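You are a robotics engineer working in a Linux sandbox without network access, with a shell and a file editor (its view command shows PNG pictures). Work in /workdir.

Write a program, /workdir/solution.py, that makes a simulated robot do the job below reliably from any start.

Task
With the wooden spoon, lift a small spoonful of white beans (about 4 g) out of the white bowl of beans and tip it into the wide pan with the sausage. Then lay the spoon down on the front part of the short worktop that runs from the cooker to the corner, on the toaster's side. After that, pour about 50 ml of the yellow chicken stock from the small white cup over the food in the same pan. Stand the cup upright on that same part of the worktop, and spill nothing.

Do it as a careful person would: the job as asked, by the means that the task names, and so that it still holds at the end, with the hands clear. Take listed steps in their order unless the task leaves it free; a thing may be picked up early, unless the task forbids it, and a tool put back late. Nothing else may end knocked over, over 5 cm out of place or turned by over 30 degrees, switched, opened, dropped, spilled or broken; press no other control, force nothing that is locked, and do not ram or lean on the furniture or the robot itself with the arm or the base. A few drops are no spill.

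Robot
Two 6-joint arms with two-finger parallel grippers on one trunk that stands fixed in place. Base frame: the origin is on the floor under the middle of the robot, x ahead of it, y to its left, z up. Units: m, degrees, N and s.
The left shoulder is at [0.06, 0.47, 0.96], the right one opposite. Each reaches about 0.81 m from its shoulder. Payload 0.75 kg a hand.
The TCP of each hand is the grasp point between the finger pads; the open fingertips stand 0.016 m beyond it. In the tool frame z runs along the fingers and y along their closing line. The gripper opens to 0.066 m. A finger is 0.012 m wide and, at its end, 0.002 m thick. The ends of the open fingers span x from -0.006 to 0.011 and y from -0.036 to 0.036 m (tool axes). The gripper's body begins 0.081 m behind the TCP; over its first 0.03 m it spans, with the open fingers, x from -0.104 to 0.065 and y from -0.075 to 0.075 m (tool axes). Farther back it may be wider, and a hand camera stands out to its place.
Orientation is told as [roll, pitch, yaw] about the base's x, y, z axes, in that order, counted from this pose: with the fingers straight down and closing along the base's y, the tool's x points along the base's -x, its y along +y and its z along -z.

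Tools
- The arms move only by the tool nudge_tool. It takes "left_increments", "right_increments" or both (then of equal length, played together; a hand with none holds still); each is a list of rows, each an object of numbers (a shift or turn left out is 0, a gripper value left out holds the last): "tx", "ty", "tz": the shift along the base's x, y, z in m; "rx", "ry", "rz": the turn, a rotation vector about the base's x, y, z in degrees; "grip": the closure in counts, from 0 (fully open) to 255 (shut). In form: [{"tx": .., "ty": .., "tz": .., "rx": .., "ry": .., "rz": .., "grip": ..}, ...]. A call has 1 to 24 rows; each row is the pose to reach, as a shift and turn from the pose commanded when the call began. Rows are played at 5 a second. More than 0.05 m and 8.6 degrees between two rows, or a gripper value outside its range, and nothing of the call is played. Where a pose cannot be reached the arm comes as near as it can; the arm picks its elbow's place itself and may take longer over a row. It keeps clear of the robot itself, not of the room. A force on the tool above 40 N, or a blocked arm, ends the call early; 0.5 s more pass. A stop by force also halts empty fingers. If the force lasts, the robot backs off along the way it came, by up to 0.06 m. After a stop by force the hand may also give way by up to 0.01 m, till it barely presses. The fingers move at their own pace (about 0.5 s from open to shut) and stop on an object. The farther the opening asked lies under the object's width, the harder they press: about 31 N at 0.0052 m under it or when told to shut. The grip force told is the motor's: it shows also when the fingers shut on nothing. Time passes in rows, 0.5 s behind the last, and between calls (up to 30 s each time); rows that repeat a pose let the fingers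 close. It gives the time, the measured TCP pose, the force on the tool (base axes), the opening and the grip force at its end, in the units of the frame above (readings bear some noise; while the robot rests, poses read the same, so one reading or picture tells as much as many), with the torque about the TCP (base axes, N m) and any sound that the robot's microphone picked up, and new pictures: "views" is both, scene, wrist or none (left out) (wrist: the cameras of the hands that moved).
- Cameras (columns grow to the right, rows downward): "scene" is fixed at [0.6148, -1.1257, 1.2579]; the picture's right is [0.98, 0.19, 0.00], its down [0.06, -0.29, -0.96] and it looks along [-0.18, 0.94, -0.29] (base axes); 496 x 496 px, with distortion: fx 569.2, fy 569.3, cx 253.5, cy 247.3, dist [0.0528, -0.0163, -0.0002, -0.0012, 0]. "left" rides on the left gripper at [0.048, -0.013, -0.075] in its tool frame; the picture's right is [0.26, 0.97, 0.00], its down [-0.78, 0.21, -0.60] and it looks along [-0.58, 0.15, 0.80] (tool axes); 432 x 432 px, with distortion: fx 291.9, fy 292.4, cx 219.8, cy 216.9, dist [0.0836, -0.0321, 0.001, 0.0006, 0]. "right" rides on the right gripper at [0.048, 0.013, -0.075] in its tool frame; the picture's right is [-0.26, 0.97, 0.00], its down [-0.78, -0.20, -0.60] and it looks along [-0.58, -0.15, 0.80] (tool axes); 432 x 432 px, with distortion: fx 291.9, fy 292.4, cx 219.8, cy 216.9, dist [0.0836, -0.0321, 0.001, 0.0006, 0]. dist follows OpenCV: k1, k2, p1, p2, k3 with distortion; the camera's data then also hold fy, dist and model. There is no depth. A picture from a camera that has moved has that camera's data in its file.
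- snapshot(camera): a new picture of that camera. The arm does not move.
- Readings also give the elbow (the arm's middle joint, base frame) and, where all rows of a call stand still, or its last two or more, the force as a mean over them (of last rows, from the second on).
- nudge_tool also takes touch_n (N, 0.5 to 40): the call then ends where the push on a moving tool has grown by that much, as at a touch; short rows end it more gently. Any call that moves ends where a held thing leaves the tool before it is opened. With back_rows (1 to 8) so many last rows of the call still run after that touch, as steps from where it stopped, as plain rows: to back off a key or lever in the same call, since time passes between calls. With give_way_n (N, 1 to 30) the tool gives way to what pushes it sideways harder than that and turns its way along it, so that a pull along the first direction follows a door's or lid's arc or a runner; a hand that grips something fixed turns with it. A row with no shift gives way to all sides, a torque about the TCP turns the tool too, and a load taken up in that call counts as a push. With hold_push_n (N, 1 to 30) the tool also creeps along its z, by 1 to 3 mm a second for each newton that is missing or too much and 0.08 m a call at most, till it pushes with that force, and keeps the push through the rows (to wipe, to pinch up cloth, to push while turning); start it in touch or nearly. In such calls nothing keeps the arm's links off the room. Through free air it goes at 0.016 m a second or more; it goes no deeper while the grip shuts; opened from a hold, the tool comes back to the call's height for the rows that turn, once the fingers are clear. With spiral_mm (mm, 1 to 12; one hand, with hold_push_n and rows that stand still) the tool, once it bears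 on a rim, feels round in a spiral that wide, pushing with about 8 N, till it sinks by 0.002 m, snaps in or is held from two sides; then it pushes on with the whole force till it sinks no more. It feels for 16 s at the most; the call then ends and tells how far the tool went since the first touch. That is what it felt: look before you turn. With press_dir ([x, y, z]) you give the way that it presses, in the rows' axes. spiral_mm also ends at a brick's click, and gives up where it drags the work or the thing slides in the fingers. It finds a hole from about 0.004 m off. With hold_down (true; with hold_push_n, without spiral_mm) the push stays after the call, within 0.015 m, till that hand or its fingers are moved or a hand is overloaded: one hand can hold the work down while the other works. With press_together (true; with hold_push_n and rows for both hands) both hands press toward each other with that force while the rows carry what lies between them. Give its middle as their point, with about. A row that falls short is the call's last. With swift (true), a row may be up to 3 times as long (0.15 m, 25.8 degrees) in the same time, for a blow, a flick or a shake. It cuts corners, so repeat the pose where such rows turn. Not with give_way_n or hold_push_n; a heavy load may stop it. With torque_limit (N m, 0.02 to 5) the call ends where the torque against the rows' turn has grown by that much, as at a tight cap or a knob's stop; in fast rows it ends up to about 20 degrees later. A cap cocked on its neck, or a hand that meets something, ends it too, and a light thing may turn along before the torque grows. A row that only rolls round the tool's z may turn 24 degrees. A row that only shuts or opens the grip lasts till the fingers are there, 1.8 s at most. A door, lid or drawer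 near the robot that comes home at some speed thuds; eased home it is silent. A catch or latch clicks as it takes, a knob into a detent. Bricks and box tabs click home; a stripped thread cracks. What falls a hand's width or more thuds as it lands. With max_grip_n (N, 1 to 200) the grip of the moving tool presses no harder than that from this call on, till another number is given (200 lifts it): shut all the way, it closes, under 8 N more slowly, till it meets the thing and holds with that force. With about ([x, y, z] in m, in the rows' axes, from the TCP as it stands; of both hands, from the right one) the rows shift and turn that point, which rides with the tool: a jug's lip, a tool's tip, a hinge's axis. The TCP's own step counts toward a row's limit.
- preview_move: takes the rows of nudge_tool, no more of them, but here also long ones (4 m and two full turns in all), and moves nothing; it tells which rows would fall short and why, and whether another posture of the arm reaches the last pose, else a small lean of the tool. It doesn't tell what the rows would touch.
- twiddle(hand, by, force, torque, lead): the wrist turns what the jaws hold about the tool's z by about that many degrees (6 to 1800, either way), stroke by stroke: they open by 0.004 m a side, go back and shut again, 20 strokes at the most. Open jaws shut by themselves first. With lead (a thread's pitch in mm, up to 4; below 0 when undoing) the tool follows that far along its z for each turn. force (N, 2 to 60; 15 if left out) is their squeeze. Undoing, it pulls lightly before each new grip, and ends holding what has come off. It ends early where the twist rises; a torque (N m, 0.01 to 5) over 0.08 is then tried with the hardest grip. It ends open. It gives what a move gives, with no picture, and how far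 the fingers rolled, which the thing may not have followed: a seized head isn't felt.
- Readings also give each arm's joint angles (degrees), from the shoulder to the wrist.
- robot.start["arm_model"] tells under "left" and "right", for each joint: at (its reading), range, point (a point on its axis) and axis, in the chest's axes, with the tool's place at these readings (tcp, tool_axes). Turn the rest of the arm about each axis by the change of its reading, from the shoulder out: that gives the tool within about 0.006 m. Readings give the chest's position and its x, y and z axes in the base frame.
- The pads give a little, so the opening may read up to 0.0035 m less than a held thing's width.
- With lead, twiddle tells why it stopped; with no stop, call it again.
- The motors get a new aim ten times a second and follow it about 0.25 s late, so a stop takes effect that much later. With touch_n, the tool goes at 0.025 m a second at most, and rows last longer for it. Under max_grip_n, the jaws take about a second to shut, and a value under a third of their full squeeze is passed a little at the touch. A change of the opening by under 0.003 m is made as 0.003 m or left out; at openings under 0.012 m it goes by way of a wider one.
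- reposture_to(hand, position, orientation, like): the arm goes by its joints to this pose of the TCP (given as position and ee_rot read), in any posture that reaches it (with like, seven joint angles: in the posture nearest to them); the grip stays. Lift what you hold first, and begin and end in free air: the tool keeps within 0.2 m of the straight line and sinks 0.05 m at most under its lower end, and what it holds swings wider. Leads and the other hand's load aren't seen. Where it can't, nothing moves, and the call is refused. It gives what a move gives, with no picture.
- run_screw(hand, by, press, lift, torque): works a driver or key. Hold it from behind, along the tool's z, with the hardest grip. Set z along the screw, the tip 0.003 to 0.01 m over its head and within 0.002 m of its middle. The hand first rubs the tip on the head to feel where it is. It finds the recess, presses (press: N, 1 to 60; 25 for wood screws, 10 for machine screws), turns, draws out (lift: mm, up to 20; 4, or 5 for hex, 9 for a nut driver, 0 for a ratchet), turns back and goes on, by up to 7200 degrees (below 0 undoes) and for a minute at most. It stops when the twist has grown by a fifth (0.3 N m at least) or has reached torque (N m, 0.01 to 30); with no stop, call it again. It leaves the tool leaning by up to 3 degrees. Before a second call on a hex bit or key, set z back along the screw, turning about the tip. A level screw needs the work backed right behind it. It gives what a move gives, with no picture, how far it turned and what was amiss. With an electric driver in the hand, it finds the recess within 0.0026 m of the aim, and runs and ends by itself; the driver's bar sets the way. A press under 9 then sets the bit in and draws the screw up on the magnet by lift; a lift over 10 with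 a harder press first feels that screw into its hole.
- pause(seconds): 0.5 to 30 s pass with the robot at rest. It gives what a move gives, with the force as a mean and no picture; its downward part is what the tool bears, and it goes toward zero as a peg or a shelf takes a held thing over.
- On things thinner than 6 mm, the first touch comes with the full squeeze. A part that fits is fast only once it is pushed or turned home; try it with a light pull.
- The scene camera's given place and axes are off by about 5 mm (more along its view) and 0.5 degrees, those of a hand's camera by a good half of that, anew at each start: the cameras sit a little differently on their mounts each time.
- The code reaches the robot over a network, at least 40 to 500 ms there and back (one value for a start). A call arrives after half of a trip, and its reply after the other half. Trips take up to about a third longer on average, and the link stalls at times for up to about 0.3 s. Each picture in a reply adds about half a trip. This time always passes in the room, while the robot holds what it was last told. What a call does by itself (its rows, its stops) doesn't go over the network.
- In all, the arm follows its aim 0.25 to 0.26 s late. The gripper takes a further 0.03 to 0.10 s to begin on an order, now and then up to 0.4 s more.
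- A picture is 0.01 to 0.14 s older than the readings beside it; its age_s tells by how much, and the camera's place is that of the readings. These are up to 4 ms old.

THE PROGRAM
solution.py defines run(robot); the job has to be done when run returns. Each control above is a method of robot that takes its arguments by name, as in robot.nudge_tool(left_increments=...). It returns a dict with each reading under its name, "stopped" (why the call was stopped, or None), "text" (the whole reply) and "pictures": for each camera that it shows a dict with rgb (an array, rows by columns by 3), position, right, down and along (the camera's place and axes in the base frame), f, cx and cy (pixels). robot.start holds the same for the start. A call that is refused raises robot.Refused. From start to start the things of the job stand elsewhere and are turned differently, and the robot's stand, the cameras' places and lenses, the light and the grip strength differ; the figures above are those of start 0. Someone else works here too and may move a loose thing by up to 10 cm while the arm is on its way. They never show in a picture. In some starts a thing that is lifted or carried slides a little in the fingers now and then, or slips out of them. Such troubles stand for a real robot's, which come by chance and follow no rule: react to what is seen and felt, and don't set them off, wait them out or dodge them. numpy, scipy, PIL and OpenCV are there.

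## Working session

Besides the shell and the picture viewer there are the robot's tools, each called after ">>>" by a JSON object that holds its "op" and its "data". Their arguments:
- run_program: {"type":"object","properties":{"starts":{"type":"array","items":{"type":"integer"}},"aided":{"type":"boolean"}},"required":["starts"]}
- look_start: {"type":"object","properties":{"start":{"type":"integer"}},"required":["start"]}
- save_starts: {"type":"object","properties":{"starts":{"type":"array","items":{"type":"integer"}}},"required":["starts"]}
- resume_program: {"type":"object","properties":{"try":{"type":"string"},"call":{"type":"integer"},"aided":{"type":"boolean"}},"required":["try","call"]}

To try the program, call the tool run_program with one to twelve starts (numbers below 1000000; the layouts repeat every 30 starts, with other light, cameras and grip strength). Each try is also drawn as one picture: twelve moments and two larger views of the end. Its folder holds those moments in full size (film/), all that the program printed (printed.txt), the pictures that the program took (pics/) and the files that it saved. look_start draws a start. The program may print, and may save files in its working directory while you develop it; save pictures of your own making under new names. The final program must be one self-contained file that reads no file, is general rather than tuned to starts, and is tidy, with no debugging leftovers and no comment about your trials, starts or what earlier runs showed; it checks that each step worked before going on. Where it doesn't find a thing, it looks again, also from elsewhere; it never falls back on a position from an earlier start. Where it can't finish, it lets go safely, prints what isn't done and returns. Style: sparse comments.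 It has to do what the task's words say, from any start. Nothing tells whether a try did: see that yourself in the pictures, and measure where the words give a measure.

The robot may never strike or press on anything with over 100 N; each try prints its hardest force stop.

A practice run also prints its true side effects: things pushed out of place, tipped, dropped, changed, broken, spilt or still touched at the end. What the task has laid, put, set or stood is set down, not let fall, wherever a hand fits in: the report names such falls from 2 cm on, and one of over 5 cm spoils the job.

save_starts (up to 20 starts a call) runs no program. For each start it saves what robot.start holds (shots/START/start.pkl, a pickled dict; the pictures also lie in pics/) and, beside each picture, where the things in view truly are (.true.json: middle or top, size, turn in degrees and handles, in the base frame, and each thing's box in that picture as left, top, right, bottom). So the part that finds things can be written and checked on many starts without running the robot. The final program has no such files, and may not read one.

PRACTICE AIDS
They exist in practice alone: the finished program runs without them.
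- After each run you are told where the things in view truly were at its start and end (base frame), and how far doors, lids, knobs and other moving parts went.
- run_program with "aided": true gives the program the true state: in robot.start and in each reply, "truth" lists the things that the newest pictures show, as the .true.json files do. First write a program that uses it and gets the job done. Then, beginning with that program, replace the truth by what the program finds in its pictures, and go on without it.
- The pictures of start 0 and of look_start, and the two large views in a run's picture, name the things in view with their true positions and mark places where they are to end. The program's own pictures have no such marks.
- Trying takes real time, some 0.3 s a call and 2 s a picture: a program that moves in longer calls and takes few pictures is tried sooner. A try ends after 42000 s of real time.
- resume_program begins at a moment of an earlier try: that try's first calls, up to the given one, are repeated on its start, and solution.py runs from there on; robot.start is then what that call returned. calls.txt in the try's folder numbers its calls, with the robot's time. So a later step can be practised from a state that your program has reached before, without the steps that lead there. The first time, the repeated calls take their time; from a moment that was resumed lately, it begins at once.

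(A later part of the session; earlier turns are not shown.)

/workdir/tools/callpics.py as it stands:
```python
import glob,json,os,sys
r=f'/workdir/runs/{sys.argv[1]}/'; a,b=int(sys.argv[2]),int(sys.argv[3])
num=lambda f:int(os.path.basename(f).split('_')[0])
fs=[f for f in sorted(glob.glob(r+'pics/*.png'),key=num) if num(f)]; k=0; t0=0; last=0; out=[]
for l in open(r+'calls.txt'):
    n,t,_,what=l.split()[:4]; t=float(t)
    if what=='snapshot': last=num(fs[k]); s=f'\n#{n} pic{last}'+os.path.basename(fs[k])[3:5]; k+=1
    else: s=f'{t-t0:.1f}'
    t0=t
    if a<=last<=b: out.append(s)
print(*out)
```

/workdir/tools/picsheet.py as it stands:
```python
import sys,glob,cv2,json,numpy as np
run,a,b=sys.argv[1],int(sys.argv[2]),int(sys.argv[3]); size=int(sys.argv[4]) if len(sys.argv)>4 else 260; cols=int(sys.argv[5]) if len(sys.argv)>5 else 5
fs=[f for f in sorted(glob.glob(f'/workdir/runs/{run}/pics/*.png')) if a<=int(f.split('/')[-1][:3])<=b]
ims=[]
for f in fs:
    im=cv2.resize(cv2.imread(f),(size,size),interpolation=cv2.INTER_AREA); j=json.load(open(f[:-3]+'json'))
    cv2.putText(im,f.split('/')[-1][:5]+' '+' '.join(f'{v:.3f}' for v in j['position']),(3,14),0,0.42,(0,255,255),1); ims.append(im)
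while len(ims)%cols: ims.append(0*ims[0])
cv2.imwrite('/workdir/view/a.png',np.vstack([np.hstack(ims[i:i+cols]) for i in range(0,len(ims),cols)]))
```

>>> {"op": "run_program", "data": {"starts": [197,198,199,200,201,202,203,204,205,206,207,208]}}

```text
start 197: the program ran to its end; ended at 233 s after 148 calls; force stops 0; side effects: none; picture: runs/042_start197/film.png
truly, at the start (base frame, m): wooden spoon middle [0.352, -0.352, 0.92], turned 93.0 degrees; bean bowl middle [0.478, -0.44, 0.95], turned -90.0 degrees; saute pan middle [0.53, 0.107, 0.967], turned 0.0 degrees; short worktop top [0.47, -0.39, 0.914], turned -90.0 degrees; small white cup middle [0.518, -0.324, 0.95], turned 169.0 degrees; phone middle [0.375, 0.695, 0.918], turned -72.0 degrees; hob light button middle [0.549, 0.525, 1.49], slid to -0.0 (shut 0.0, open 0.002); toaster cancel button middle [0.595, -0.468, 0.952], slid to -0.0 (shut 0.0, open 0.002); saucepan middle [0.626, 0.52, 0.992], turned 142.0 degrees; toaster browning dial middle [0.583, -0.527, 0.952], turned to 100.0 degrees (shut 0.0, open 250.0)
truly, at the end (base frame, m): wooden spoon middle [0.357, -0.322, 0.92], turned 90.0 degrees; bean bowl middle [0.478, -0.44, 0.95], turned -90.0 degrees; saute pan middle [0.53, 0.107, 0.967], turned 0.0 degrees; short worktop top [0.47, -0.39, 0.914], turned -90.0 degrees; small white cup middle [0.466, -0.255, 0.95], turned 146.0 degrees; phone middle [0.375, 0.695, 0.918], turned -72.0 degrees; hob light button middle [0.549, 0.525, 1.49], slid to -0.0 (shut 0.0, open 0.002); saucepan middle [0.626, 0.52, 0.992], turned 142.0 degrees; toaster cancel button middle [0.595, -0.468, 0.952], slid to -0.0 (shut 0.0, open 0.002)
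truly, parts that move: hob light button slides from 0 (shut) to 2 (open) mm: -0 at the start, -0 to -0 on the way, -0 at the end; toaster cancel button slides from 0 (shut) to 2 (open) mm: -0 at the start, -0 to -0 on the way, -0 at the end; toaster browning dial turns from 0 (shut) to 250 (open) degrees: 100 at the start, 100 to 100 on the way, 100 at the end; gadget drawer slides from 0 (shut) to 380 (open) mm: 0 at the start, 0 to 0 on the way, 0 at the end; toaster lever slides from 0 (shut) to 76 (open) mm: -0 at the start, -0 to -0 on the way, -0 at the end; microwave start button slides from 0 (shut) to 2 (open) mm: -0 at the start, -0 to -0 on the way, -0 at the end; microwave time dial turns from 0 (shut) to 240 (open) degrees: 0 at the start, 0 to 0 on the way, 0 at the end; microwave stop button slides from 0 (shut) to 2 (open) mm: -0 at the start, -0 to -0 on the way, -0 at the end
4 beans and 49 ml of stock went into the pan.

start 198: the program ran to its end; ended at 510 s after 290 calls; force stops 0; side effects: none; picture: runs/042_start198/film.png
truly, at the start (base frame, m): wooden spoon middle [0.345, -0.419, 0.92], turned 94.0 degrees; bean bowl middle [0.479, -0.433, 0.95], turned -91.0 degrees; saute pan middle [0.405, 0.054, 0.967], turned -154.0 degrees; small white cup middle [0.458, -0.288, 0.95], turned -72.0 degrees; phone middle [0.375, 0.695, 0.918], turned -72.0 degrees; saucepan middle [0.626, 0.52, 0.992], turned 142.0 degrees; toaster cancel button middle [0.595, -0.468, 0.952], slid to -0.0 (shut 0.0, open 0.002); toaster browning dial middle [0.583, -0.527, 0.952], turned to 100.0 degrees (shut 0.0, open 250.0)
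truly, at the end (base frame, m): wooden spoon middle [0.362, -0.479, 0.92], turned 90.0 degrees; bean bowl middle [0.479, -0.433, 0.95], turned -92.0 degrees; saute pan middle [0.405, 0.054, 0.967], turned -154.0 degrees; small white cup middle [0.472, -0.255, 0.95], turned -75.0 degrees; phone middle [0.375, 0.695, 0.918], turned -72.0 degrees; toaster cancel button middle [0.595, -0.468, 0.952], slid to -0.0 (shut 0.0, open 0.002); saucepan middle [0.626, 0.52, 0.992], turned 142.0 degrees
truly, parts that move: toaster cancel button slides from 0 (shut) to 2 (open) mm: -0 at the start, -0 to -0 on the way, -0 at the end; toaster browning dial turns from 0 (shut) to 250 (open) degrees: 100 at the start, 100 to 100 on the way, 100 at the end; gadget drawer slides from 0 (shut) to 380 (open) mm: 0 at the start, 0 to 0 on the way, 0 at the end; toaster lever slides from 0 (shut) to 76 (open) mm: -0 at the start, -0 to -0 on the way, -0 at the end; microwave time dial turns from 0 (shut) to 240 (open) degrees: 0 at the start, 0 to 0 on the way, 0 at the end; oven dial turns from 0 (shut) to 260 (open) degrees: 0 at the start, 0 to 0 on the way, 0 at the end; rear right ring knob turns from 0 (shut) to 165 (open) degrees: 0 at the start, 0 to 0 on the way, 0 at the end; front right ring knob turns from 0 (shut) to 165 (open) degrees: 0 at the start, 0 to 0 on the way, 0 at the end
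4 beans and 49 ml of stock went into the pan.

start 199: the program ran to its end; ended at 672 s after 379 calls; force stops 0; side effects: none; picture: runs/042_start199/film.png
truly, at the start (base frame, m): wooden spoon middle [0.402, -0.352, 0.92], turned 93.0 degrees; bean bowl middle [0.531, -0.427, 0.95], turned 93.0 degrees; saute pan middle [0.418, 0.098, 0.967], turned 179.0 degrees; small white cup middle [0.526, -0.293, 0.95], turned -100.0 degrees; phone middle [0.425, 0.695, 0.918], turned -72.0 degrees
truly, at the end (base frame, m): wooden spoon middle [0.412, -0.315, 0.92], turned 99.0 degrees; bean bowl middle [0.535, -0.432, 0.95], turned 83.0 degrees; saute pan middle [0.418, 0.098, 0.967], turned 179.0 degrees; short worktop top [0.52, -0.39, 0.914], turned -90.0 degrees; small white cup middle [0.523, -0.255, 0.95], turned -88.0 degrees; phone middle [0.425, 0.695, 0.918], turned -72.0 degrees
truly, parts that move: toaster cancel button slides from 0 (shut) to 2 (open) mm: -0 at the start, -0 to -0 on the way, -0 at the end; toaster browning dial turns from 0 (shut) to 250 (open) degrees: 100 at the start, 100 to 100 on the way, 100 at the end; gadget drawer slides from 0 (shut) to 380 (open) mm: 0 at the start, 0 to 0 on the way, 0 at the end; toaster lever slides from 0 (shut) to 76 (open) mm: -0 at the start, -0 to -0 on the way, -0 at the end; oven dial turns from 0 (shut) to 260 (open) degrees: 0 at the start, 0 to 0 on the way, 0 at the end; rear right ring knob turns from 0 (shut) to 165 (open) degrees: 0 at the start, 0 to 0 on the way, 0 at the end; front right ring knob turns from 0 (shut) to 165 (open) degrees: 0 at the start, 0 to 0 on the way, 0 at the end
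4 beans and 45 ml of stock went into the pan.

start 200: the program ran to its end; ended at 348 s after 289 calls; force stops 0; side effects: small cup tipped; spilled 75 ml or g; small cup was dropped, not set down; something was spilt; picture: runs/042_start200/film.png
truly, at the start (base frame, m): wooden spoon middle [0.402, -0.352, 0.92], turned 93.0 degrees; bean bowl middle [0.532, -0.484, 0.95], turned 84.0 degrees; saute pan middle [0.587, 0.048, 0.967], turned -1.0 degrees; short worktop top [0.52, -0.39, 0.914], turned -90.0 degrees; small white cup middle [0.506, -0.285, 0.95], turned -85.0 degrees; phone middle [0.425, 0.695, 0.918], turned -72.0 degrees
truly, at the end (base frame, m): wooden spoon middle [0.406, -0.364, 0.92], turned 90.0 degrees; bean bowl middle [0.532, -0.484, 0.95], turned 84.0 degrees; saute pan middle [0.587, 0.048, 0.967], turned -1.0 degrees; short worktop top [0.52, -0.39, 0.914], turned -90.0 degrees; small white cup middle [0.542, -0.33, 0.939], turned 11.0 degrees; phone middle [0.425, 0.695, 0.918], turned -72.0 degrees
truly, parts that move: toaster cancel button slides from 0 (shut) to 2 (open) mm: -0 at the start, -0 to -0 on the way, -0 at the end; toaster browning dial turns from 0 (shut) to 250 (open) degrees: 100 at the start, 100 to 100 on the way, 100 at the end; gadget drawer slides from 0 (shut) to 380 (open) mm: 0 at the start, 0 to 0 on the way, 0 at the end; toaster lever slides from 0 (shut) to 76 (open) mm: -0 at the start, -0 to -0 on the way, -0 at the end; rear right ring knob turns from 0 (shut) to 165 (open) degrees: 0 at the start, 0 to 0 on the way, 0 at the end; oven dial turns from 0 (shut) to 260 (open) degrees: 0 at the start, 0 to 0 on the way, 0 at the end; front right ring knob turns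 from 0 (shut) to 165 (open) degrees: 0 at the start, 0 to 0 on the way, 0 at the end
Not done: pour the stock, stand the cup on the worktop (the cup is not to be seen).

start 201: the program ran to its end; ended at 301 s after 162 calls; force stops 0; side effects: none; picture: runs/042_start201/film.png
truly, at the start (base frame, m): wooden spoon middle [0.352, -0.352, 0.92], turned 93.0 degrees; bean bowl middle [0.478, -0.44, 0.95], turned -90.0 degrees; saute pan middle [0.492, 0.05, 0.967], turned 0.0 degrees; short worktop top [0.47, -0.39, 0.914], turned -90.0 degrees; small white cup middle [0.474, -0.314, 0.95], turned -51.0 degrees; phone middle [0.375, 0.695, 0.918], turned -72.0 degrees; saucepan middle [0.626, 0.52, 0.992], turned 142.0 degrees; toaster cancel button middle [0.595, -0.468, 0.952], slid to -0.0 (shut 0.0, open 0.002)
truly, at the end (base frame, m): wooden spoon middle [0.359, -0.485, 0.92], turned 88.0 degrees; bean bowl middle [0.478, -0.44, 0.95], turned -90.0 degrees; saute pan middle [0.492, 0.05, 0.967], turned 0.0 degrees; short worktop top [0.47, -0.39, 0.914], turned -90.0 degrees; small white cup middle [0.475, -0.257, 0.95], turned 28.0 degrees; phone middle [0.375, 0.695, 0.918], turned -72.0 degrees; saucepan middle [0.626, 0.52, 0.992], turned 142.0 degrees; toaster cancel button middle [0.595, -0.468, 0.952], slid to -0.0 (shut 0.0, open 0.002)
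truly, parts that move: toaster cancel button slides from 0 (shut) to 2 (open) mm: -0 at the start, -0 to -0 on the way, -0 at the end; toaster browning dial turns from 0 (shut) to 250 (open) degrees: 100 at the start, 100 to 100 on the way, 100 at the end; gadget drawer slides from 0 (shut) to 380 (open) mm: 0 at the start, 0 to 0 on the way, 0 at the end; toaster lever slides from 0 (shut) to 76 (open) mm: -0 at the start, -0 to -0 on the way, -0 at the end
4 beans and 46 ml of stock went into the pan.

start 202: the program ran to its end; ended at 694 s after 370 calls; force stops 0; side effects: none; picture: runs/042_start202/film.png
truly, at the start (base frame, m): wooden spoon middle [0.395, -0.295, 0.92], turned -98.0 degrees; bean bowl middle [0.528, -0.44, 0.95], turned -90.0 degrees; saute pan middle [0.372, 0.056, 0.967], turned 178.0 degrees; short worktop top [0.52, -0.39, 0.914], turned -90.0 degrees; small white cup middle [0.586, -0.278, 0.95], turned 35.0 degrees; phone middle [0.425, 0.695, 0.918], turned -72.0 degrees
truly, at the end (base frame, m): wooden spoon middle [0.405, -0.308, 0.92], turned 91.0 degrees; bean bowl middle [0.529, -0.441, 0.95], turned -92.0 degrees; saute pan middle [0.372, 0.056, 0.967], turned 178.0 degrees; short worktop top [0.52, -0.39, 0.914], turned -90.0 degrees; small white cup middle [0.529, -0.257, 0.95], turned 13.0 degrees; phone middle [0.425, 0.695, 0.918], turned -72.0 degrees
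truly, parts that move: toaster cancel button slides from 0 (shut) to 2 (open) mm: -0 at the start, -0 to -0 on the way, -0 at the end; toaster browning dial turns from 0 (shut) to 250 (open) degrees: 100 at the start, 100 to 100 on the way, 100 at the end; gadget drawer slides from 0 (shut) to 380 (open) mm: 0 at the start, 0 to 0 on the way, 0 at the end; toaster lever slides from 0 (shut) to 76 (open) mm: -0 at the start, -0 to -0 on the way, -0 at the end; microwave time dial turns from 0 (shut) to 240 (open) degrees: 0 at the start, 0 to 0 on the way, 0 at the end; microwave start button slides from 0 (shut) to 2 (open) mm: -0 at the start, -0 to -0 on the way, -0 at the end; rear right ring knob turns from 0 (shut) to 165 (open) degrees: 0 at the start, 0 to 0 on the way, 0 at the end; oven dial turns from 0 (shut) to 260 (open) degrees: 0 at the start, 0 to 0 on the way, 0 at the end
4 beans and 54 ml of stock went into the pan.

start 203: the program ran to its end; ended at 348 s after 196 calls; force stops 0; side effects: none; picture: runs/042_start203/film.png
truly, at the start (base frame, m): wooden spoon middle [0.402, -0.352, 0.92], turned 93.0 degrees; bean bowl middle [0.53, -0.519, 0.95], turned -175.0 degrees; saute pan middle [0.454, 0.054, 0.967], turned -154.0 degrees; short worktop top [0.52, -0.39, 0.914], turned -90.0 degrees; small white cup middle [0.535, -0.355, 0.95], turned -49.0 degrees; phone middle [0.425, 0.695, 0.918], turned -72.0 degrees; toaster cancel button middle [0.646, -0.468, 0.952], slid to -0.0 (shut 0.0, open 0.002)
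truly, at the end (base frame, m): wooden spoon middle [0.411, -0.396, 0.92], turned 90.0 degrees; bean bowl middle [0.53, -0.519, 0.95], turned -174.0 degrees; saute pan middle [0.454, 0.054, 0.967], turned -154.0 degrees; short worktop top [0.52, -0.39, 0.914], turned -90.0 degrees; small white cup middle [0.52, -0.257, 0.95], turned -22.0 degrees; phone middle [0.425, 0.695, 0.918], turned -72.0 degrees; toaster cancel button middle [0.646, -0.468, 0.952], slid to -0.0 (shut 0.0, open 0.002)
truly, parts that move: toaster cancel button slides from 0 (shut) to 2 (open) mm: -0 at the start, -0 to -0 on the way, -0 at the end; toaster browning dial turns from 0 (shut) to 250 (open) degrees: 100 at the start, 100 to 100 on the way, 100 at the end; gadget drawer slides from 0 (shut) to 380 (open) mm: 0 at the start, 0 to 0 on the way, 0 at the end; toaster lever slides from 0 (shut) to 76 (open) mm: -0 at the start, -0 to -0 on the way, -0 at the end; rear right ring knob turns from 0 (shut) to 165 (open) degrees: 0 at the start, 0 to 0 on the way, 0 at the end; oven dial turns from 0 (shut) to 260 (open) degrees: 0 at the start, 0 to 0 on the way, 0 at the end; front right ring knob turns from 0 (shut) to 165 (open) degrees: 0 at the start, 0 to 0 on the way, 0 at the end
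4 beans and 54 ml of stock went into the pan.

start 204: the program ran to its end; ended at 330 s after 181 calls; force stops 0; side effects: none; picture: runs/042_start204/film.png
truly, at the start (base frame, m): wooden spoon middle [0.352, -0.352, 0.92], turned 93.0 degrees; bean bowl middle [0.488, -0.382, 0.95], turned 177.0 degrees; saute pan middle [0.484, 0.051, 0.967], turned -171.0 degrees; small white cup middle [0.45, -0.225, 0.95], turned -172.0 degrees; phone middle [0.375, 0.695, 0.918], turned -72.0 degrees; saucepan middle [0.626, 0.52, 0.992], turned 142.0 degrees; toaster cancel button middle [0.596, -0.468, 0.952], slid to -0.0 (shut 0.0, open 0.002); toaster browning dial middle [0.584, -0.527, 0.952], turned to 100.0 degrees (shut 0.0, open 250.0)
truly, at the end (base frame, m): wooden spoon middle [0.361, -0.482, 0.92], turned 89.0 degrees; bean bowl middle [0.488, -0.382, 0.95], turned 177.0 degrees; saute pan middle [0.484, 0.051, 0.967], turned -171.0 degrees; short worktop top [0.47, -0.39, 0.914], turned -90.0 degrees; small white cup middle [0.468, -0.236, 0.95], turned -176.0 degrees; phone middle [0.375, 0.695, 0.918], turned -72.0 degrees; saucepan middle [0.626, 0.52, 0.992], turned 142.0 degrees; toaster cancel button middle [0.596, -0.468, 0.952], slid to -0.0 (shut 0.0, open 0.002); toaster browning dial middle [0.584, -0.527, 0.952], turned to 100.0 degrees (shut 0.0, open 250.0)
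truly, parts that move: toaster cancel button slides from 0 (shut) to 2 (open) mm: -0 at the start, -0 to -0 on the way, -0 at the end; toaster browning dial turns from 0 (shut) to 250 (open) degrees: 100 at the start, 100 to 100 on the way, 100 at the end; gadget drawer slides from 0 (shut) to 380 (open) mm: 0 at the start, 0 to 0 on the way, 0 at the end; toaster lever slides from 0 (shut) to 76 (open) mm: -0 at the start, -0 to -0 on the way, -0 at the end; oven dial turns from 0 (shut) to 260 (open) degrees: 0 at the start, 0 to 0 on the way, 0 at the end; rear right ring knob turns from 0 (shut) to 165 (open) degrees: 0 at the start, 0 to 0 on the way, 0 at the end; front right ring knob turns from 0 (shut) to 165 (open) degrees: 0 at the start, 0 to 0 on the way, 0 at the end; oven light button slides from 0 (shut) to 2 (open) mm: -0 at the start, -0 to -0 on the way, -0 at the end
4 beans and 55 ml of stock went into the pan.

start 205: the program ran to its end; ended at 383 s after 212 calls; force stops 0; side effects: none; picture: runs/042_start205/film.png
truly, at the start (base frame, m): wooden spoon middle [0.402, -0.352, 0.92], turned 93.0 degrees; bean bowl middle [0.539, -0.479, 0.95], turned 89.0 degrees; saute pan middle [0.455, 0.054, 0.967], turned -154.0 degrees; short worktop top [0.52, -0.39, 0.914], turned -90.0 degrees; small white cup middle [0.485, -0.277, 0.95], turned -12.0 degrees; phone middle [0.425, 0.695, 0.918], turned -72.0 degrees
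truly, at the end (base frame, m): wooden spoon middle [0.407, -0.36, 0.92], turned 90.0 degrees; bean bowl middle [0.54, -0.48, 0.95], turned 86.0 degrees; saute pan middle [0.455, 0.054, 0.967], turned -154.0 degrees; short worktop top [0.52, -0.39, 0.914], turned -90.0 degrees; small white cup middle [0.517, -0.256, 0.95], turned 3.0 degrees; phone middle [0.425, 0.695, 0.918], turned -72.0 degrees
truly, parts that move: toaster cancel button slides from 0 (shut) to 2 (open) mm: -0 at the start, -0 to -0 on the way, -0 at the end; toaster browning dial turns from 0 (shut) to 250 (open) degrees: 100 at the start, 100 to 100 on the way, 100 at the end; gadget drawer slides from 0 (shut) to 380 (open) mm: 0 at the start, 0 to 0 on the way, 0 at the end; toaster lever slides from 0 (shut) to 76 (open) mm: -0 at the start, -0 to -0 on the way, -0 at the end; rear right ring knob turns from 0 (shut) to 165 (open) degrees: 0 at the start, 0 to 0 on the way, 0 at the end; oven dial turns from 0 (shut) to 260 (open) degrees: 0 at the start, 0 to 0 on the way, 0 at the end; front right ring knob turns from 0 (shut) to 165 (open) degrees: 0 at the start, 0 to 0 on the way, 0 at the end
4 beans and 49 ml of stock went into the pan.

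start 206: the program ran to its end; ended at 613 s after 345 calls; force stops 0; side effects: none; picture: runs/042_start206/film.png
truly, at the start (base frame, m): wooden spoon middle [0.352, -0.352, 0.92], turned 93.0 degrees; bean bowl middle [0.478, -0.44, 0.95], turned -90.0 degrees; saute pan middle [0.342, 0.029, 0.967], turned -177.0 degrees; small white cup middle [0.478, -0.282, 0.95], turned 139.0 degrees; phone middle [0.375, 0.695, 0.918], turned -72.0 degrees; saucepan middle [0.626, 0.52, 0.992], turned 142.0 degrees; toaster cancel button middle [0.596, -0.468, 0.952], slid to -0.0 (shut 0.0, open 0.002)
truly, at the end (base frame, m): wooden spoon middle [0.361, -0.485, 0.92], turned 90.0 degrees; bean bowl middle [0.481, -0.439, 0.95], turned -93.0 degrees; saute pan middle [0.342, 0.029, 0.967], turned -177.0 degrees; short worktop top [0.47, -0.39, 0.914], turned -90.0 degrees; small white cup middle [0.47, -0.257, 0.95], turned 143.0 degrees; phone middle [0.375, 0.695, 0.918], turned -72.0 degrees; saucepan middle [0.626, 0.52, 0.992], turned 142.0 degrees; toaster cancel button middle [0.596, -0.468, 0.952], slid to -0.0 (shut 0.0, open 0.002)
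truly, parts that move: toaster cancel button slides from 0 (shut) to 2 (open) mm: -0 at the start, -0 to -0 on the way, -0 at the end; toaster browning dial turns from 0 (shut) to 250 (open) degrees: 100 at the start, 100 to 100 on the way, 100 at the end; gadget drawer slides from 0 (shut) to 380 (open) mm: 0 at the start, 0 to 0 on the way, 0 at the end; toaster lever slides from 0 (shut) to 76 (open) mm: -0 at the start, -0 to -0 on the way, -0 at the end; rear right ring knob turns from 0 (shut) to 165 (open) degrees: 0 at the start, 0 to 0 on the way, 0 at the end; oven dial turns from 0 (shut) to 260 (open) degrees: 0 at the start, 0 to 0 on the way, 0 at the end; front right ring knob turns from 0 (shut) to 165 (open) degrees: 0 at the start, 0 to 0 on the way, 0 at the end
4 beans and 50 ml of stock went into the pan.

start 207: the program ran to its end; ended at 686 s after 326 calls; force stops 0; side effects: none; picture: runs/042_start207/film.png
truly, at the start (base frame, m): wooden spoon middle [0.352, -0.352, 0.92], turned 93.0 degrees; bean bowl middle [0.482, -0.402, 0.95], turned 98.0 degrees; saute pan middle [0.405, 0.054, 0.967], turned -154.0 degrees; short worktop top [0.47, -0.39, 0.914], turned -90.0 degrees; small white cup middle [0.482, -0.266, 0.95], turned 80.0 degrees; phone middle [0.375, 0.695, 0.918], turned -72.0 degrees; saucepan middle [0.626, 0.52, 0.992], turned 142.0 degrees; toaster cancel button middle [0.595, -0.468, 0.952], slid to -0.0 (shut 0.0, open 0.002); toaster browning dial middle [0.583, -0.527, 0.952], turned to 100.0 degrees (shut 0.0, open 250.0)
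truly, at the end (base frame, m): wooden spoon middle [0.363, -0.514, 0.92], turned 100.0 degrees; bean bowl middle [0.482, -0.402, 0.95], turned 98.0 degrees; saute pan middle [0.405, 0.054, 0.967], turned -154.0 degrees; small white cup middle [0.469, -0.257, 0.95], turned 131.0 degrees; phone middle [0.375, 0.695, 0.918], turned -72.0 degrees; saucepan middle [0.626, 0.52, 0.992], turned 142.0 degrees; toaster cancel button middle [0.595, -0.468, 0.952], slid to -0.0 (shut 0.0, open 0.002)
truly, parts that move: toaster cancel button slides from 0 (shut) to 2 (open) mm: -0 at the start, -0 to -0 on the way, -0 at the end; toaster browning dial turns from 0 (shut) to 250 (open) degrees: 100 at the start, 100 to 100 on the way, 100 at the end; gadget drawer slides from 0 (shut) to 380 (open) mm: 0 at the start, 0 to 0 on the way, 0 at the end; toaster lever slides from 0 (shut) to 76 (open) mm: -0 at the start, -0 to -0 on the way, -0 at the end; oven dial turns from 0 (shut) to 260 (open) degrees: 0 at the start, 0 to 0 on the way, 0 at the end; rear right ring knob turns from 0 (shut) to 165 (open) degrees: 0 at the start, 0 to 0 on the way, 0 at the end; front right ring knob turns from 0 (shut) to 165 (open) degrees: 0 at the start, 0 to 0 on the way, 0 at the end; oven light button slides from 0 (shut) to 2 (open) mm: -0 at the start, -0 to -0 on the way, -0 at the end
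4 beans and 50 ml of stock went into the pan.

start 208: the program ran to its end; ended at 370 s after 216 calls; force stops 1, the hardest at 48 N; side effects: none; picture: runs/042_start208/film.png
truly, at the start (base frame, m): wooden spoon middle [0.353, -0.323, 0.92], turned -81.0 degrees; bean bowl middle [0.494, -0.445, 0.95], turned 88.0 degrees; saute pan middle [0.305, 0.09, 0.967], turned 175.0 degrees; short worktop top [0.47, -0.39, 0.914], turned -90.0 degrees; small white cup middle [0.521, -0.274, 0.95], turned 169.0 degrees; phone middle [0.375, 0.695, 0.918], turned -72.0 degrees; salt pig middle [0.651, -0.249, 0.973], turned -108.0 degrees; saucepan middle [0.626, 0.52, 0.992], turned 142.0 degrees; toaster browning dial middle [0.583, -0.527, 0.952], turned to 100.0 degrees (shut 0.0, open 250.0)
truly, at the end (base frame, m): wooden spoon middle [0.361, -0.334, 0.92], turned 91.0 degrees; bean bowl middle [0.494, -0.445, 0.95], turned 88.0 degrees; saute pan middle [0.305, 0.09, 0.967], turned 175.0 degrees; short worktop top [0.47, -0.39, 0.914], turned -90.0 degrees; small white cup middle [0.469, -0.256, 0.95], turned 119.0 degrees; phone middle [0.375, 0.695, 0.918], turned -72.0 degrees; saucepan middle [0.626, 0.52, 0.992], turned 142.0 degrees; salt pig middle [0.651, -0.249, 0.973], turned -108.0 degrees; toaster browning dial middle [0.583, -0.527, 0.952], turned to 100.0 degrees (shut 0.0, open 250.0)
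truly, parts that move: toaster browning dial turns from 0 (shut) to 250 (open) degrees: 100 at the start, 100 to 100 on the way, 100 at the end; gadget drawer slides from 0 (shut) to 380 (open) mm: 0 at the start, 0 to 0 on the way, 0 at the end; toaster lever slides from 0 (shut) to 76 (open) mm: -0 at the start, -0 to -0 on the way, -0 at the end; toaster cancel button slides from 0 (shut) to 2 (open) mm: -0 at the start, -0 to -0 on the way, -0 at the end; oven dial turns from 0 (shut) to 260 (open) degrees: 0 at the start, 0 to 0 on the way, 0 at the end; rear right ring knob turns from 0 (shut) to 165 (open) degrees: 0 at the start, 0 to 0 on the way, 0 at the end; front right ring knob turns from 0 (shut) to 165 (open) degrees: 0 at the start, 0 to 0 on the way, 0 at the end; oven door turns from 0 (shut) to 88 (open) degrees: 0 at the start, 0 to 0 on the way, 0 at the end
4 beans and 47 ml of stock went into the pan.
```

```bash
cd /workdir; python3 tools/callpics.py 042_start200 120 260 | tr '\n' ' ' | cut -c1-1500
```

```text
 #99 pic121_r 1.1  #101 pic123_r 3.3 0.8  #104 pic127_r 1.9 1.2  #107 pic130_r 2.0  #109 pic132_r 1.8  #111 pic134_r 2.0  #113 pic137_r 2.2  #115 pic139_r 2.2  #117 pic141_r 2.1  #119 pic144_r 3.1 1.3 3.4  #123 pic148_r  #124 pic149_l 2.3  #126 pic152_r 2.2  #128 pic154_r 1.7  #130 pic156_r 2.5  #132 pic158_r 2.3  #134 pic160_r 3.0  #136 pic163_r 2.9  #138 pic165_r 1.7  #140 pic167_r 1.3  #142 pic169_r 1.5  #144 pic171_r 1.3  #146 pic173_r 1.6  #148 pic176_r 1.4  #150 pic178_r 1.6  #152 pic180_r 1.3  #154 pic182_r 1.6  #156 pic184_r 1.4  #158 pic186_r 1.5  #160 pic188_r 1.3  #162 pic191_r 3.7  #164 pic193_r 1.0  #166 pic195_l 2.3  #168 pic197_r 2.1  #170 pic199_r 1.8  #172 pic201_r 2.6  #174 pic204_r 2.4  #176 pic206_r 2.9  #178 pic208_r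 3.0  #180 pic210_r 1.6  #182 pic213_r 1.4  #184 pic215_r 1.5  #186 pic217_r 1.6  #188 pic219_r 1.5  #190 pic221_r 1.4  #192 pic223_r 1.6  #194 pic225_r 1.3  #196 pic227_r 1.6  #198 pic229_r 1.3  #200 pic232_r 1.5  #202 pic234_r 1.4  #204 pic236_r 3.8  #206 pic238_r 1.2  #208 pic240_l 2.3  #210 pic242_r 2.1  #212 pic244_r 1.9  #214 pic247_r 2.7  #216 pic249_r 2.3  #218 pic251_r 2.9  #220 pic253_r 3.0  #222 pic255_r 1.7  #224 pic257_r 1.3  #226 pic260_r 1.5 
```

View /workdir/runs/042_start200/film.png

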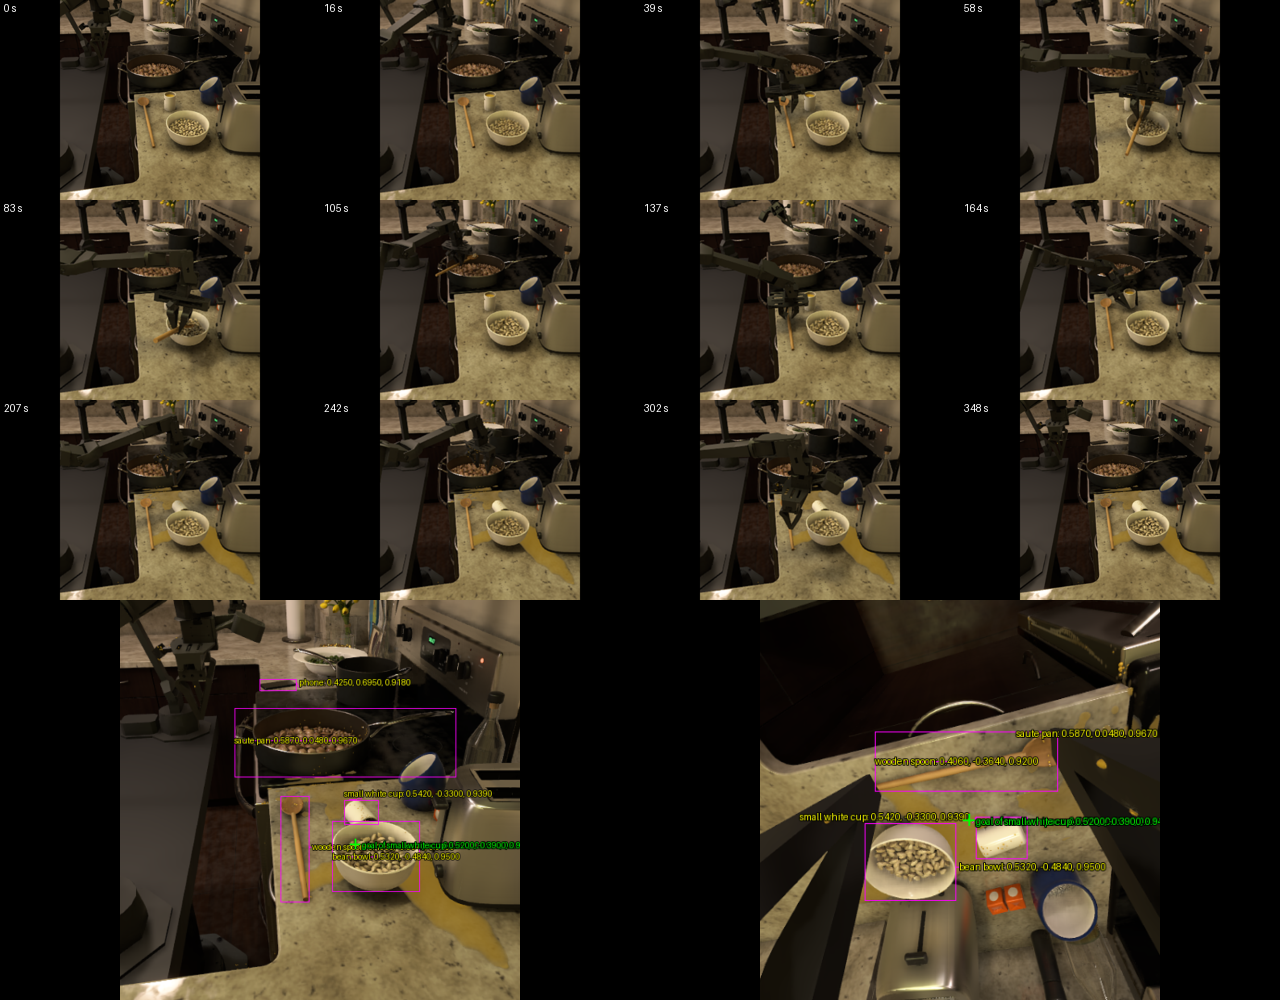

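```bash
cd /workdir && cmp solution.py solution_042_final.py && wc -l solution.py && cat runs/042_start200/printed.txt | tail -20 && python3 tools/picsheet.py 042_start200 123 148 && ls view
```

```text
1767 solution.py
Not done: pour the stock, stand the cup on the worktop (the cup is not to be seen).
a.png
b.png
dishes.pkl
t1.py
t10.py
t2.py
t3.py
t4.py
t5.py
t6.py
t7.py
t8.py
t9.py
```

```bash
cd /workdir && cat src/60_stock.py
```

```text
class Stock(Chore):
    """Pouring from the cup."""

    WANTED, SLACK, LAG = 50, 8, 4  # ml; the lag has not yet run out when the cup comes up again
    CARRY = 1.012
    # The grip is low, so that a cup that slides down still has wall between the fingers.
    HOLDS = [np.array([0, 0, (lean - 55) * 0.0003, lean, 0]) for lean in (55, 48, 40, 30)]
    HEIGHTS = 0.002, -0.012, -0.026, -0.04, -0.054
    LEAST_LEAN = 42  # a steeper hand cannot pour, but can fetch the cup to a freer place
    SHAPE = np.vstack([ring(Z * h, CUP_RADIUS, 16) for h in (0.002, 0.036, CUP_HEIGHT)])

    def __init__(self, cook):
        super().__init__(cook)
        self.hold = self.seen_hold = self.depth = self.stand = None
        self.poured, self.tipped, self.made_out = 0, False, True

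    def hand_for(self, foot, R, hold=None):
        """The hand's pose that puts the cup at the foot with these axes."""
        at, axes = hold_pose(self.hold if hold is None else hold)
        return foot - R @ axes.T @ at, R @ axes.T

    def points(self, pose):
        return placed(pose, np.vstack([hand_shape(0.045), placed(hold_pose(self.hold), self.SHAPE)]))

    def approach(self, foot, heading, hold):
        """Poses from the hover down to the grip."""
        grip = self.hand_for(foot, turn(Z, heading), hold)
        hover = backed(grip, 0.08)[0] + Z * 0.02, aim(heading, hold[3] - 22)
        return [hover, *between(hover, backed(grip, 0.035), 0.03, 10), grip]

    def stance(self, feet, holds):
        """The place, heading and hold that leave the hand the most room."""
        hand, model = hand_shape(0.066), self.arm.model
        for margin, leans in ((0.02, 1), (0.012, 2), (0.008, 4), (0.004, 4), (0.001, 4)):
            for hold, foot, aside in product(holds[:leans], feet, sorted(range(-120, 121, 8), key=lambda a: abs(a + 28))):
                poses = self.approach(foot, radial(foot) + aside, hold)
                lifted = raised(poses[-1], self.CARRY - TOP)
                if (all(self.room.sunk(placed(pose, hand), margin, ['cup']) <= 0 for pose in poses[::-1])
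                        and model.reaches(*poses, lifted, raised(poses[0], 0.02), spare=4)):
                    note('stance', margin, foot, aside, hold)  #D
                    return foot, radial(foot) + aside, hold
        raise Trouble('there is no room for the hand at the cup')

    def gauge(self):
        """Look steeply into the standing cup for how far the stock stands under its rim."""
        arm, room = self.arm, self.room
        for aside, lean in ((-10, 3), (20, -3), (-25, -6), (45, 0), (0, -6)):
            arm.swing(arm.gaze(room.cup + Z * 0.06, radial(room.cup) + aside, 0.18, lean, 0.33), grip=OPEN)
            picture = arm.look()
            foot, seen = fit_china(picture, room.cup, CUP_SHAPE, 0.015)
            depth = headroom(picture, foot) if seen > 0.3 else None
            tag('gauge', cup=room.cup); note('GAUGE', foot, seen, depth)  #D
            if depth is not None:
                gone = millilitres(depth - (self.depth or depth))
                if self.tipped:
                    self.poured += gone
                elif gone > 3:
                    print(f'About {gone:.0f} ml of stock were spilt.')
                room.cup, self.depth, self.tipped = foot, depth, False
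                note('RESULT', self.poured)  #D
                return
            if seen < 0.5:
                self.cook.watch('cup')
        raise Trouble('the stock in the cup is not to be seen')

    def close_on(self, heading, hold):
        """Shut the fingers if the cup is seen between them; tells whether they have it."""
        arm = self.arm
        found, seen = fit_hold(arm.look(), hold, (0.012, 0.007, 0.008, 1.5, 0.75))
        tag('straddle'); note('straddle', found, seen); rel(arm, 'open', 'small white cup')  #D
        if seen < 0.48:
            return False
        if np.abs(found[:2]).max() > 0.004:
            arm.go((arm.pose[0] + turn(Z, heading) @ [*found[:2], 0], arm.goal[1]))
        if not 0.036 < arm.set_grip(SHUT) < 0.05:
            return False
        self.seen_hold, seen = fit_hold(arm.look(), hold, (0.01, 0.0024, 0.007, 3, 1.5))
        tag('held'); note('hold', self.seen_hold, seen); rel(arm, 'held', 'small white cup')  #D
        p, R = arm.pose
        self.hold = np.r_[self.seen_hold[:2], TOP + GRIP_HEIGHT - (p + R @ GRIP_POINT)[2], np.degrees(np.arccos(-R[2, 2])), 0]
        note('   HOLD', self.hold)  #D
        return True

    def take(self):
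        """Grip the standing cup from the side and lift it."""
        arm, room = self.arm, self.room
        for least in (0.35, 0.3, 0.25, 0.2, 0.15):
            room.back = max(room.back, room.cup[0] + 0.05)
            foot, heading, hold = self.stance([room.cup], self.HOLDS)
            hover, *inward, grip = self.approach(foot, heading, hold)
            arm.swing(raised(hover, 0.02), grip=OPEN)
            arm.go(hover)
            arm.settle(0.003, 2)
            found, seen = fit_china(arm.look(), foot, CUP_SHAPE, 0.006)
            tag('hover', cup=foot); note('hover', found - foot, seen)  #D
            if seen > least and apart(found, foot) < 0.003 / least:
                arm.go(*inward, step=0.02)
                arm.go(grip, step=0.012)
                arm.settle(0.002, 3)
                if self.close_on(heading, hold):
                    arm.holds, room.cup, self.stand = self, None, (foot, heading)
                    return self.lift()
                arm.set_grip(OPEN)
                arm.go(*inward[::-1], hover, step=0.02)
            arm.go(raised(hover, 0.02))
            self.cook.watch('cup')
        raise Trouble('the cup could not be gripped')

    def check_hold(self):
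        """Look how the cup sits in the fingers; tells whether it has slid."""
        hold, seen = fit_hold(self.arm.look(), self.seen_hold, (0.012, 0.0004, 0.007, 18, 0.75), self.HEIGHTS)
        tag('held'); note('hold', hold, seen); rel(self.arm, 'held', 'small white cup')  #D
        if self.arm.width < 0.02:
            raise Lost('the cup left the fingers')
        change = (hold - self.seen_hold) * [1, 0, 1, 1, 0]
        self.made_out = seen > 0.48
        slid = self.made_out and (np.abs(change) > [0.004, 1, 0.004, 4, 1]).any()
        if slid:
            self.hold, self.seen_hold = self.hold + change, hold
        return slid

    def sits_firmly(self):
        """Whether the fingers have the cup's middle, well away from the lip."""
        return self.made_out and abs(self.hold[0]) < 0.014 and abs(self.hold[2]) < 0.018

    def lift(self):
        """Raise the cup slowly and a little at a time, for as long as it is seen to sit firmly."""
        for stages in range(5, 0, -1):
            top = self.upright()
            self.arm.go(raised(top, (self.arm.goal[0][2] - top[0][2]) * (1 - 1 / stages)), step=0.004)
            self.check_hold()
            if not self.sits_firmly():
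                return
        self.stand = None

    def tilted(self, plan, tilt):
        """The hand's pose with the cup tilted so far and its lip as low over the food as is safe."""
        spot, heading, way = plan
        tip = turn(np.cross(Z, way), tilt)
        foot, R = at_height(spot, 0.985) - tip @ (way * CUP_RADIUS + Z * CUP_HEIGHT), tip @ turn(Z, heading)
        pose = self.hand_for(foot, R)
        return raised(pose, max(0, self.room.sunk(self.points(pose), 0.011)) + 0.005)

    def plan_pour(self, final):
        """The spot, the hand's heading and the way to tip that keep the lip low and near the pan's middle."""
        pan, plans = self.room.pan, []
        out = radial(pan)
        for (heading, way), aside in product(((-10, -85), (-20, -80), (-30, -80), (-40, -85), (-50, -85)), (-0.02, 0, 0.02, 0.04)):
            for back in np.arange(0, 0.116, 0.005):
                plan = pan - level(out) * back + level(out + 90) * aside, out + heading, level(out + way)
                poses = []
                for tilt in (final, 50, 35, 20, 0):
                    poses.append(self.tilted(plan, tilt))
                    if not self.arm.model.reaches(poses[-1], spare=1):
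                        break
                else:
                    if not self.arm.model.reaches(self.above(plan), spare=0):
                        continue
                    plans.append((np.mean([p[2] for p, _ in poses[:3]]) + 0.3 * apart(plan[0], pan), plan))
                    break
        if not plans:
            raise Trouble('the pan is out of reach')
        return min(plans, key=lambda plan: plan[0])[1]

    def upright(self, foot=None, heading=None):
        """The hand's pose with the cup upright at carrying height, by default where it is now."""
        foot = placed(self.arm.goal, hold_pose(self.hold)[0]) if foot is None else foot
        heading = self.arm.heading if heading is None else heading
        return self.hand_for(at_height(foot, self.CARRY), turn(Z, heading))

    def above(self, plan):
        """The hand's pose with the cup upright over the spot, well above the pan's rim."""
        spot, heading, way = plan
        pose = self.upright(spot - way * CUP_RADIUS - level(radial(spot)) * 0.01, heading)
        return next(filter(self.arm.model.reaches, (raised(pose, by) for by in (0.035, 0.025, 0.015))), pose)

    def bring(self, final):
        """Carry the cup over the pan; tells the plan for pouring, or None if the cup needs a new grip."""
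        for _ in range(5):
            if not (self.sits_firmly() and self.LEAST_LEAN < self.hold[3] < 70):
                break
            plan = self.plan_pour(final)
            self.carry(self.above(plan))
            if not any((self.cook.pan_moved(), self.check_hold())):
                return plan
        return None

    def pour(self):
        """Tilt the cup over the food as far as leaves the wanted amount less in it."""
        arm = self.arm
        wanted = min(self.depth + (self.WANTED + self.LAG - self.poured) / millilitres(1), DEPTH - 0.001)
        final = brentq(lambda tilt: headroom_after(tilt) - wanted, 1, 89.9)
        onset = brentq(lambda tilt: headroom_after(tilt) - self.depth, 1, 89.9) - 6
        plan = self.bring(final)
        if plan is None:
            return
        note('PLAN', 'final', final, 'off', apart(plan[0], self.room.pan), 'heading', plan[1] - radial(self.room.pan), [round(placed(self.tilted(plan, t), hold_pose(self.hold)[0] + hold_pose(self.hold)[1] @ (turn(Z, -plan[1]) @ plan[2] * CUP_RADIUS + Z * CUP_HEIGHT))[2], 3) for t in (35, 50, final)])  #D
        if V['dry']: self.poured = 50; return  #D
        self.helper.go_home()
        arm.go(*(self.tilted(plan, tilt) for tilt in np.linspace(0, onset, 8)), step=0.012, degrees=5)
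        if self.check_hold():
            arm.go(self.tilted(plan, onset), step=0.012, degrees=5)
        arm.settle(0.004, 1)
        self.tipped = True
        arm.go(*(self.tilted(plan, tilt) for tilt in np.r_[np.arange(onset, final, 4), [final] * 5]))
        top = self.above(plan)
        back = [(self.tilted(plan, final * (1 - s)), s) for s in np.linspace(0, 1, int(final / 8) + 2)[1:]]
        arm.go(*((p + (top[0] - back[-1][0][0]) * s, R) for (p, R), s in back), degrees=8)

    def plan_stand(self):
        """A free spot of the worktop's front part, and the hand's heading there."""
        room = self.room
        spots = Grid(room.front + 0.07, room.front + 0.24, room.side - 0.46, room.side - 0.07, 0.02).points(TOP).reshape(-1, 3)
        cost = apart(spots, np.array([room.front + 0.18, room.side - 0.11, 0])) + 0.1 * (apart(spots, SHOULDER['right']) > 0.525)
        spots = [s for s in spots[np.argsort(cost)] if room.sunk(ring(s, CUP_RADIUS, 16), 0.045) <= 0]
        return self.stance(spots[:40], [self.hold])[:2]

    def set_down(self):
        """Stand the cup on the worktop's front part, or straight back if it slid as it was lifted."""
        arm = self.arm
        self.check_hold()
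        if self.stand is None:
            if not self.clear(arm.goal, 0.005) or arm.goal[0][2] < self.CARRY:
                arm.go(self.upright(), step=0.015)
            stand = self.plan_stand()
            self.carry(self.upright(*stand), 1.4 if self.tipped else 1)
            self.stand = stand
            self.check_hold()
        (foot, heading), ceiling = self.stand, arm.goal[0][2] - 0.004
        for height in (0.012, 0.006, 0.006):
            p, R = self.hand_for(foot + Z * (height if self.made_out else 0.06), turn(Z, heading))
            arm.go((at_height(p, min(p[2], ceiling)), R), step=0.015)
            if not self.made_out or not self.check_hold():
                break
        hover, *inward, grip = self.approach(foot, heading, self.hold)
        by_touch = {'touch_n': 8} if arm.goal[0][2] > grip[0][2] + 0.016 else {}
        arm.go(raised(grip, min(-0.002, ceiling - grip[0][2])), step=0.004, free=False, **by_touch)
        rel(arm, 'down', 'small white cup')  #D
        arm.let_go(OPEN)
        rel(arm, 'free', 'small white cup')  #D
        arm.holds, self.room.cup, more = None, foot, max(0, arm.goal[0][2] - grip[0][2])
        arm.go(*(raised(pose, more) for pose in (*inward[::-1], hover, raised(hover, 0.02))), step=0.025)

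    def serve(self):
        """Pour till the level in the cup, gauged while it stands, has dropped by the wanted amount."""
        if self.arm.holds:
            self.set_down()
        self.cook.sight_pan()
        self.cook.watch('cup')
        self.gauge()
        for _ in range(6):
            if self.poured > self.WANTED - self.SLACK:
                return
            self.take()
            self.pour()
            self.set_down()
            self.gauge()
        raise Trouble('too little stock came out of the cup')

    def put_away(self):
        """See to it that the cup stands on the worktop's front part."""
        for _ in range(4):
            if self.arm.holds:
                self.set_down()
            if self.room.cup is None:
                self.cook.watch('cup')
            if self.room.on_front(self.room.cup):
                return
            self.take()
            self.set_down()
            self.gauge()
        raise Trouble('the cup does not stand in its place')
```

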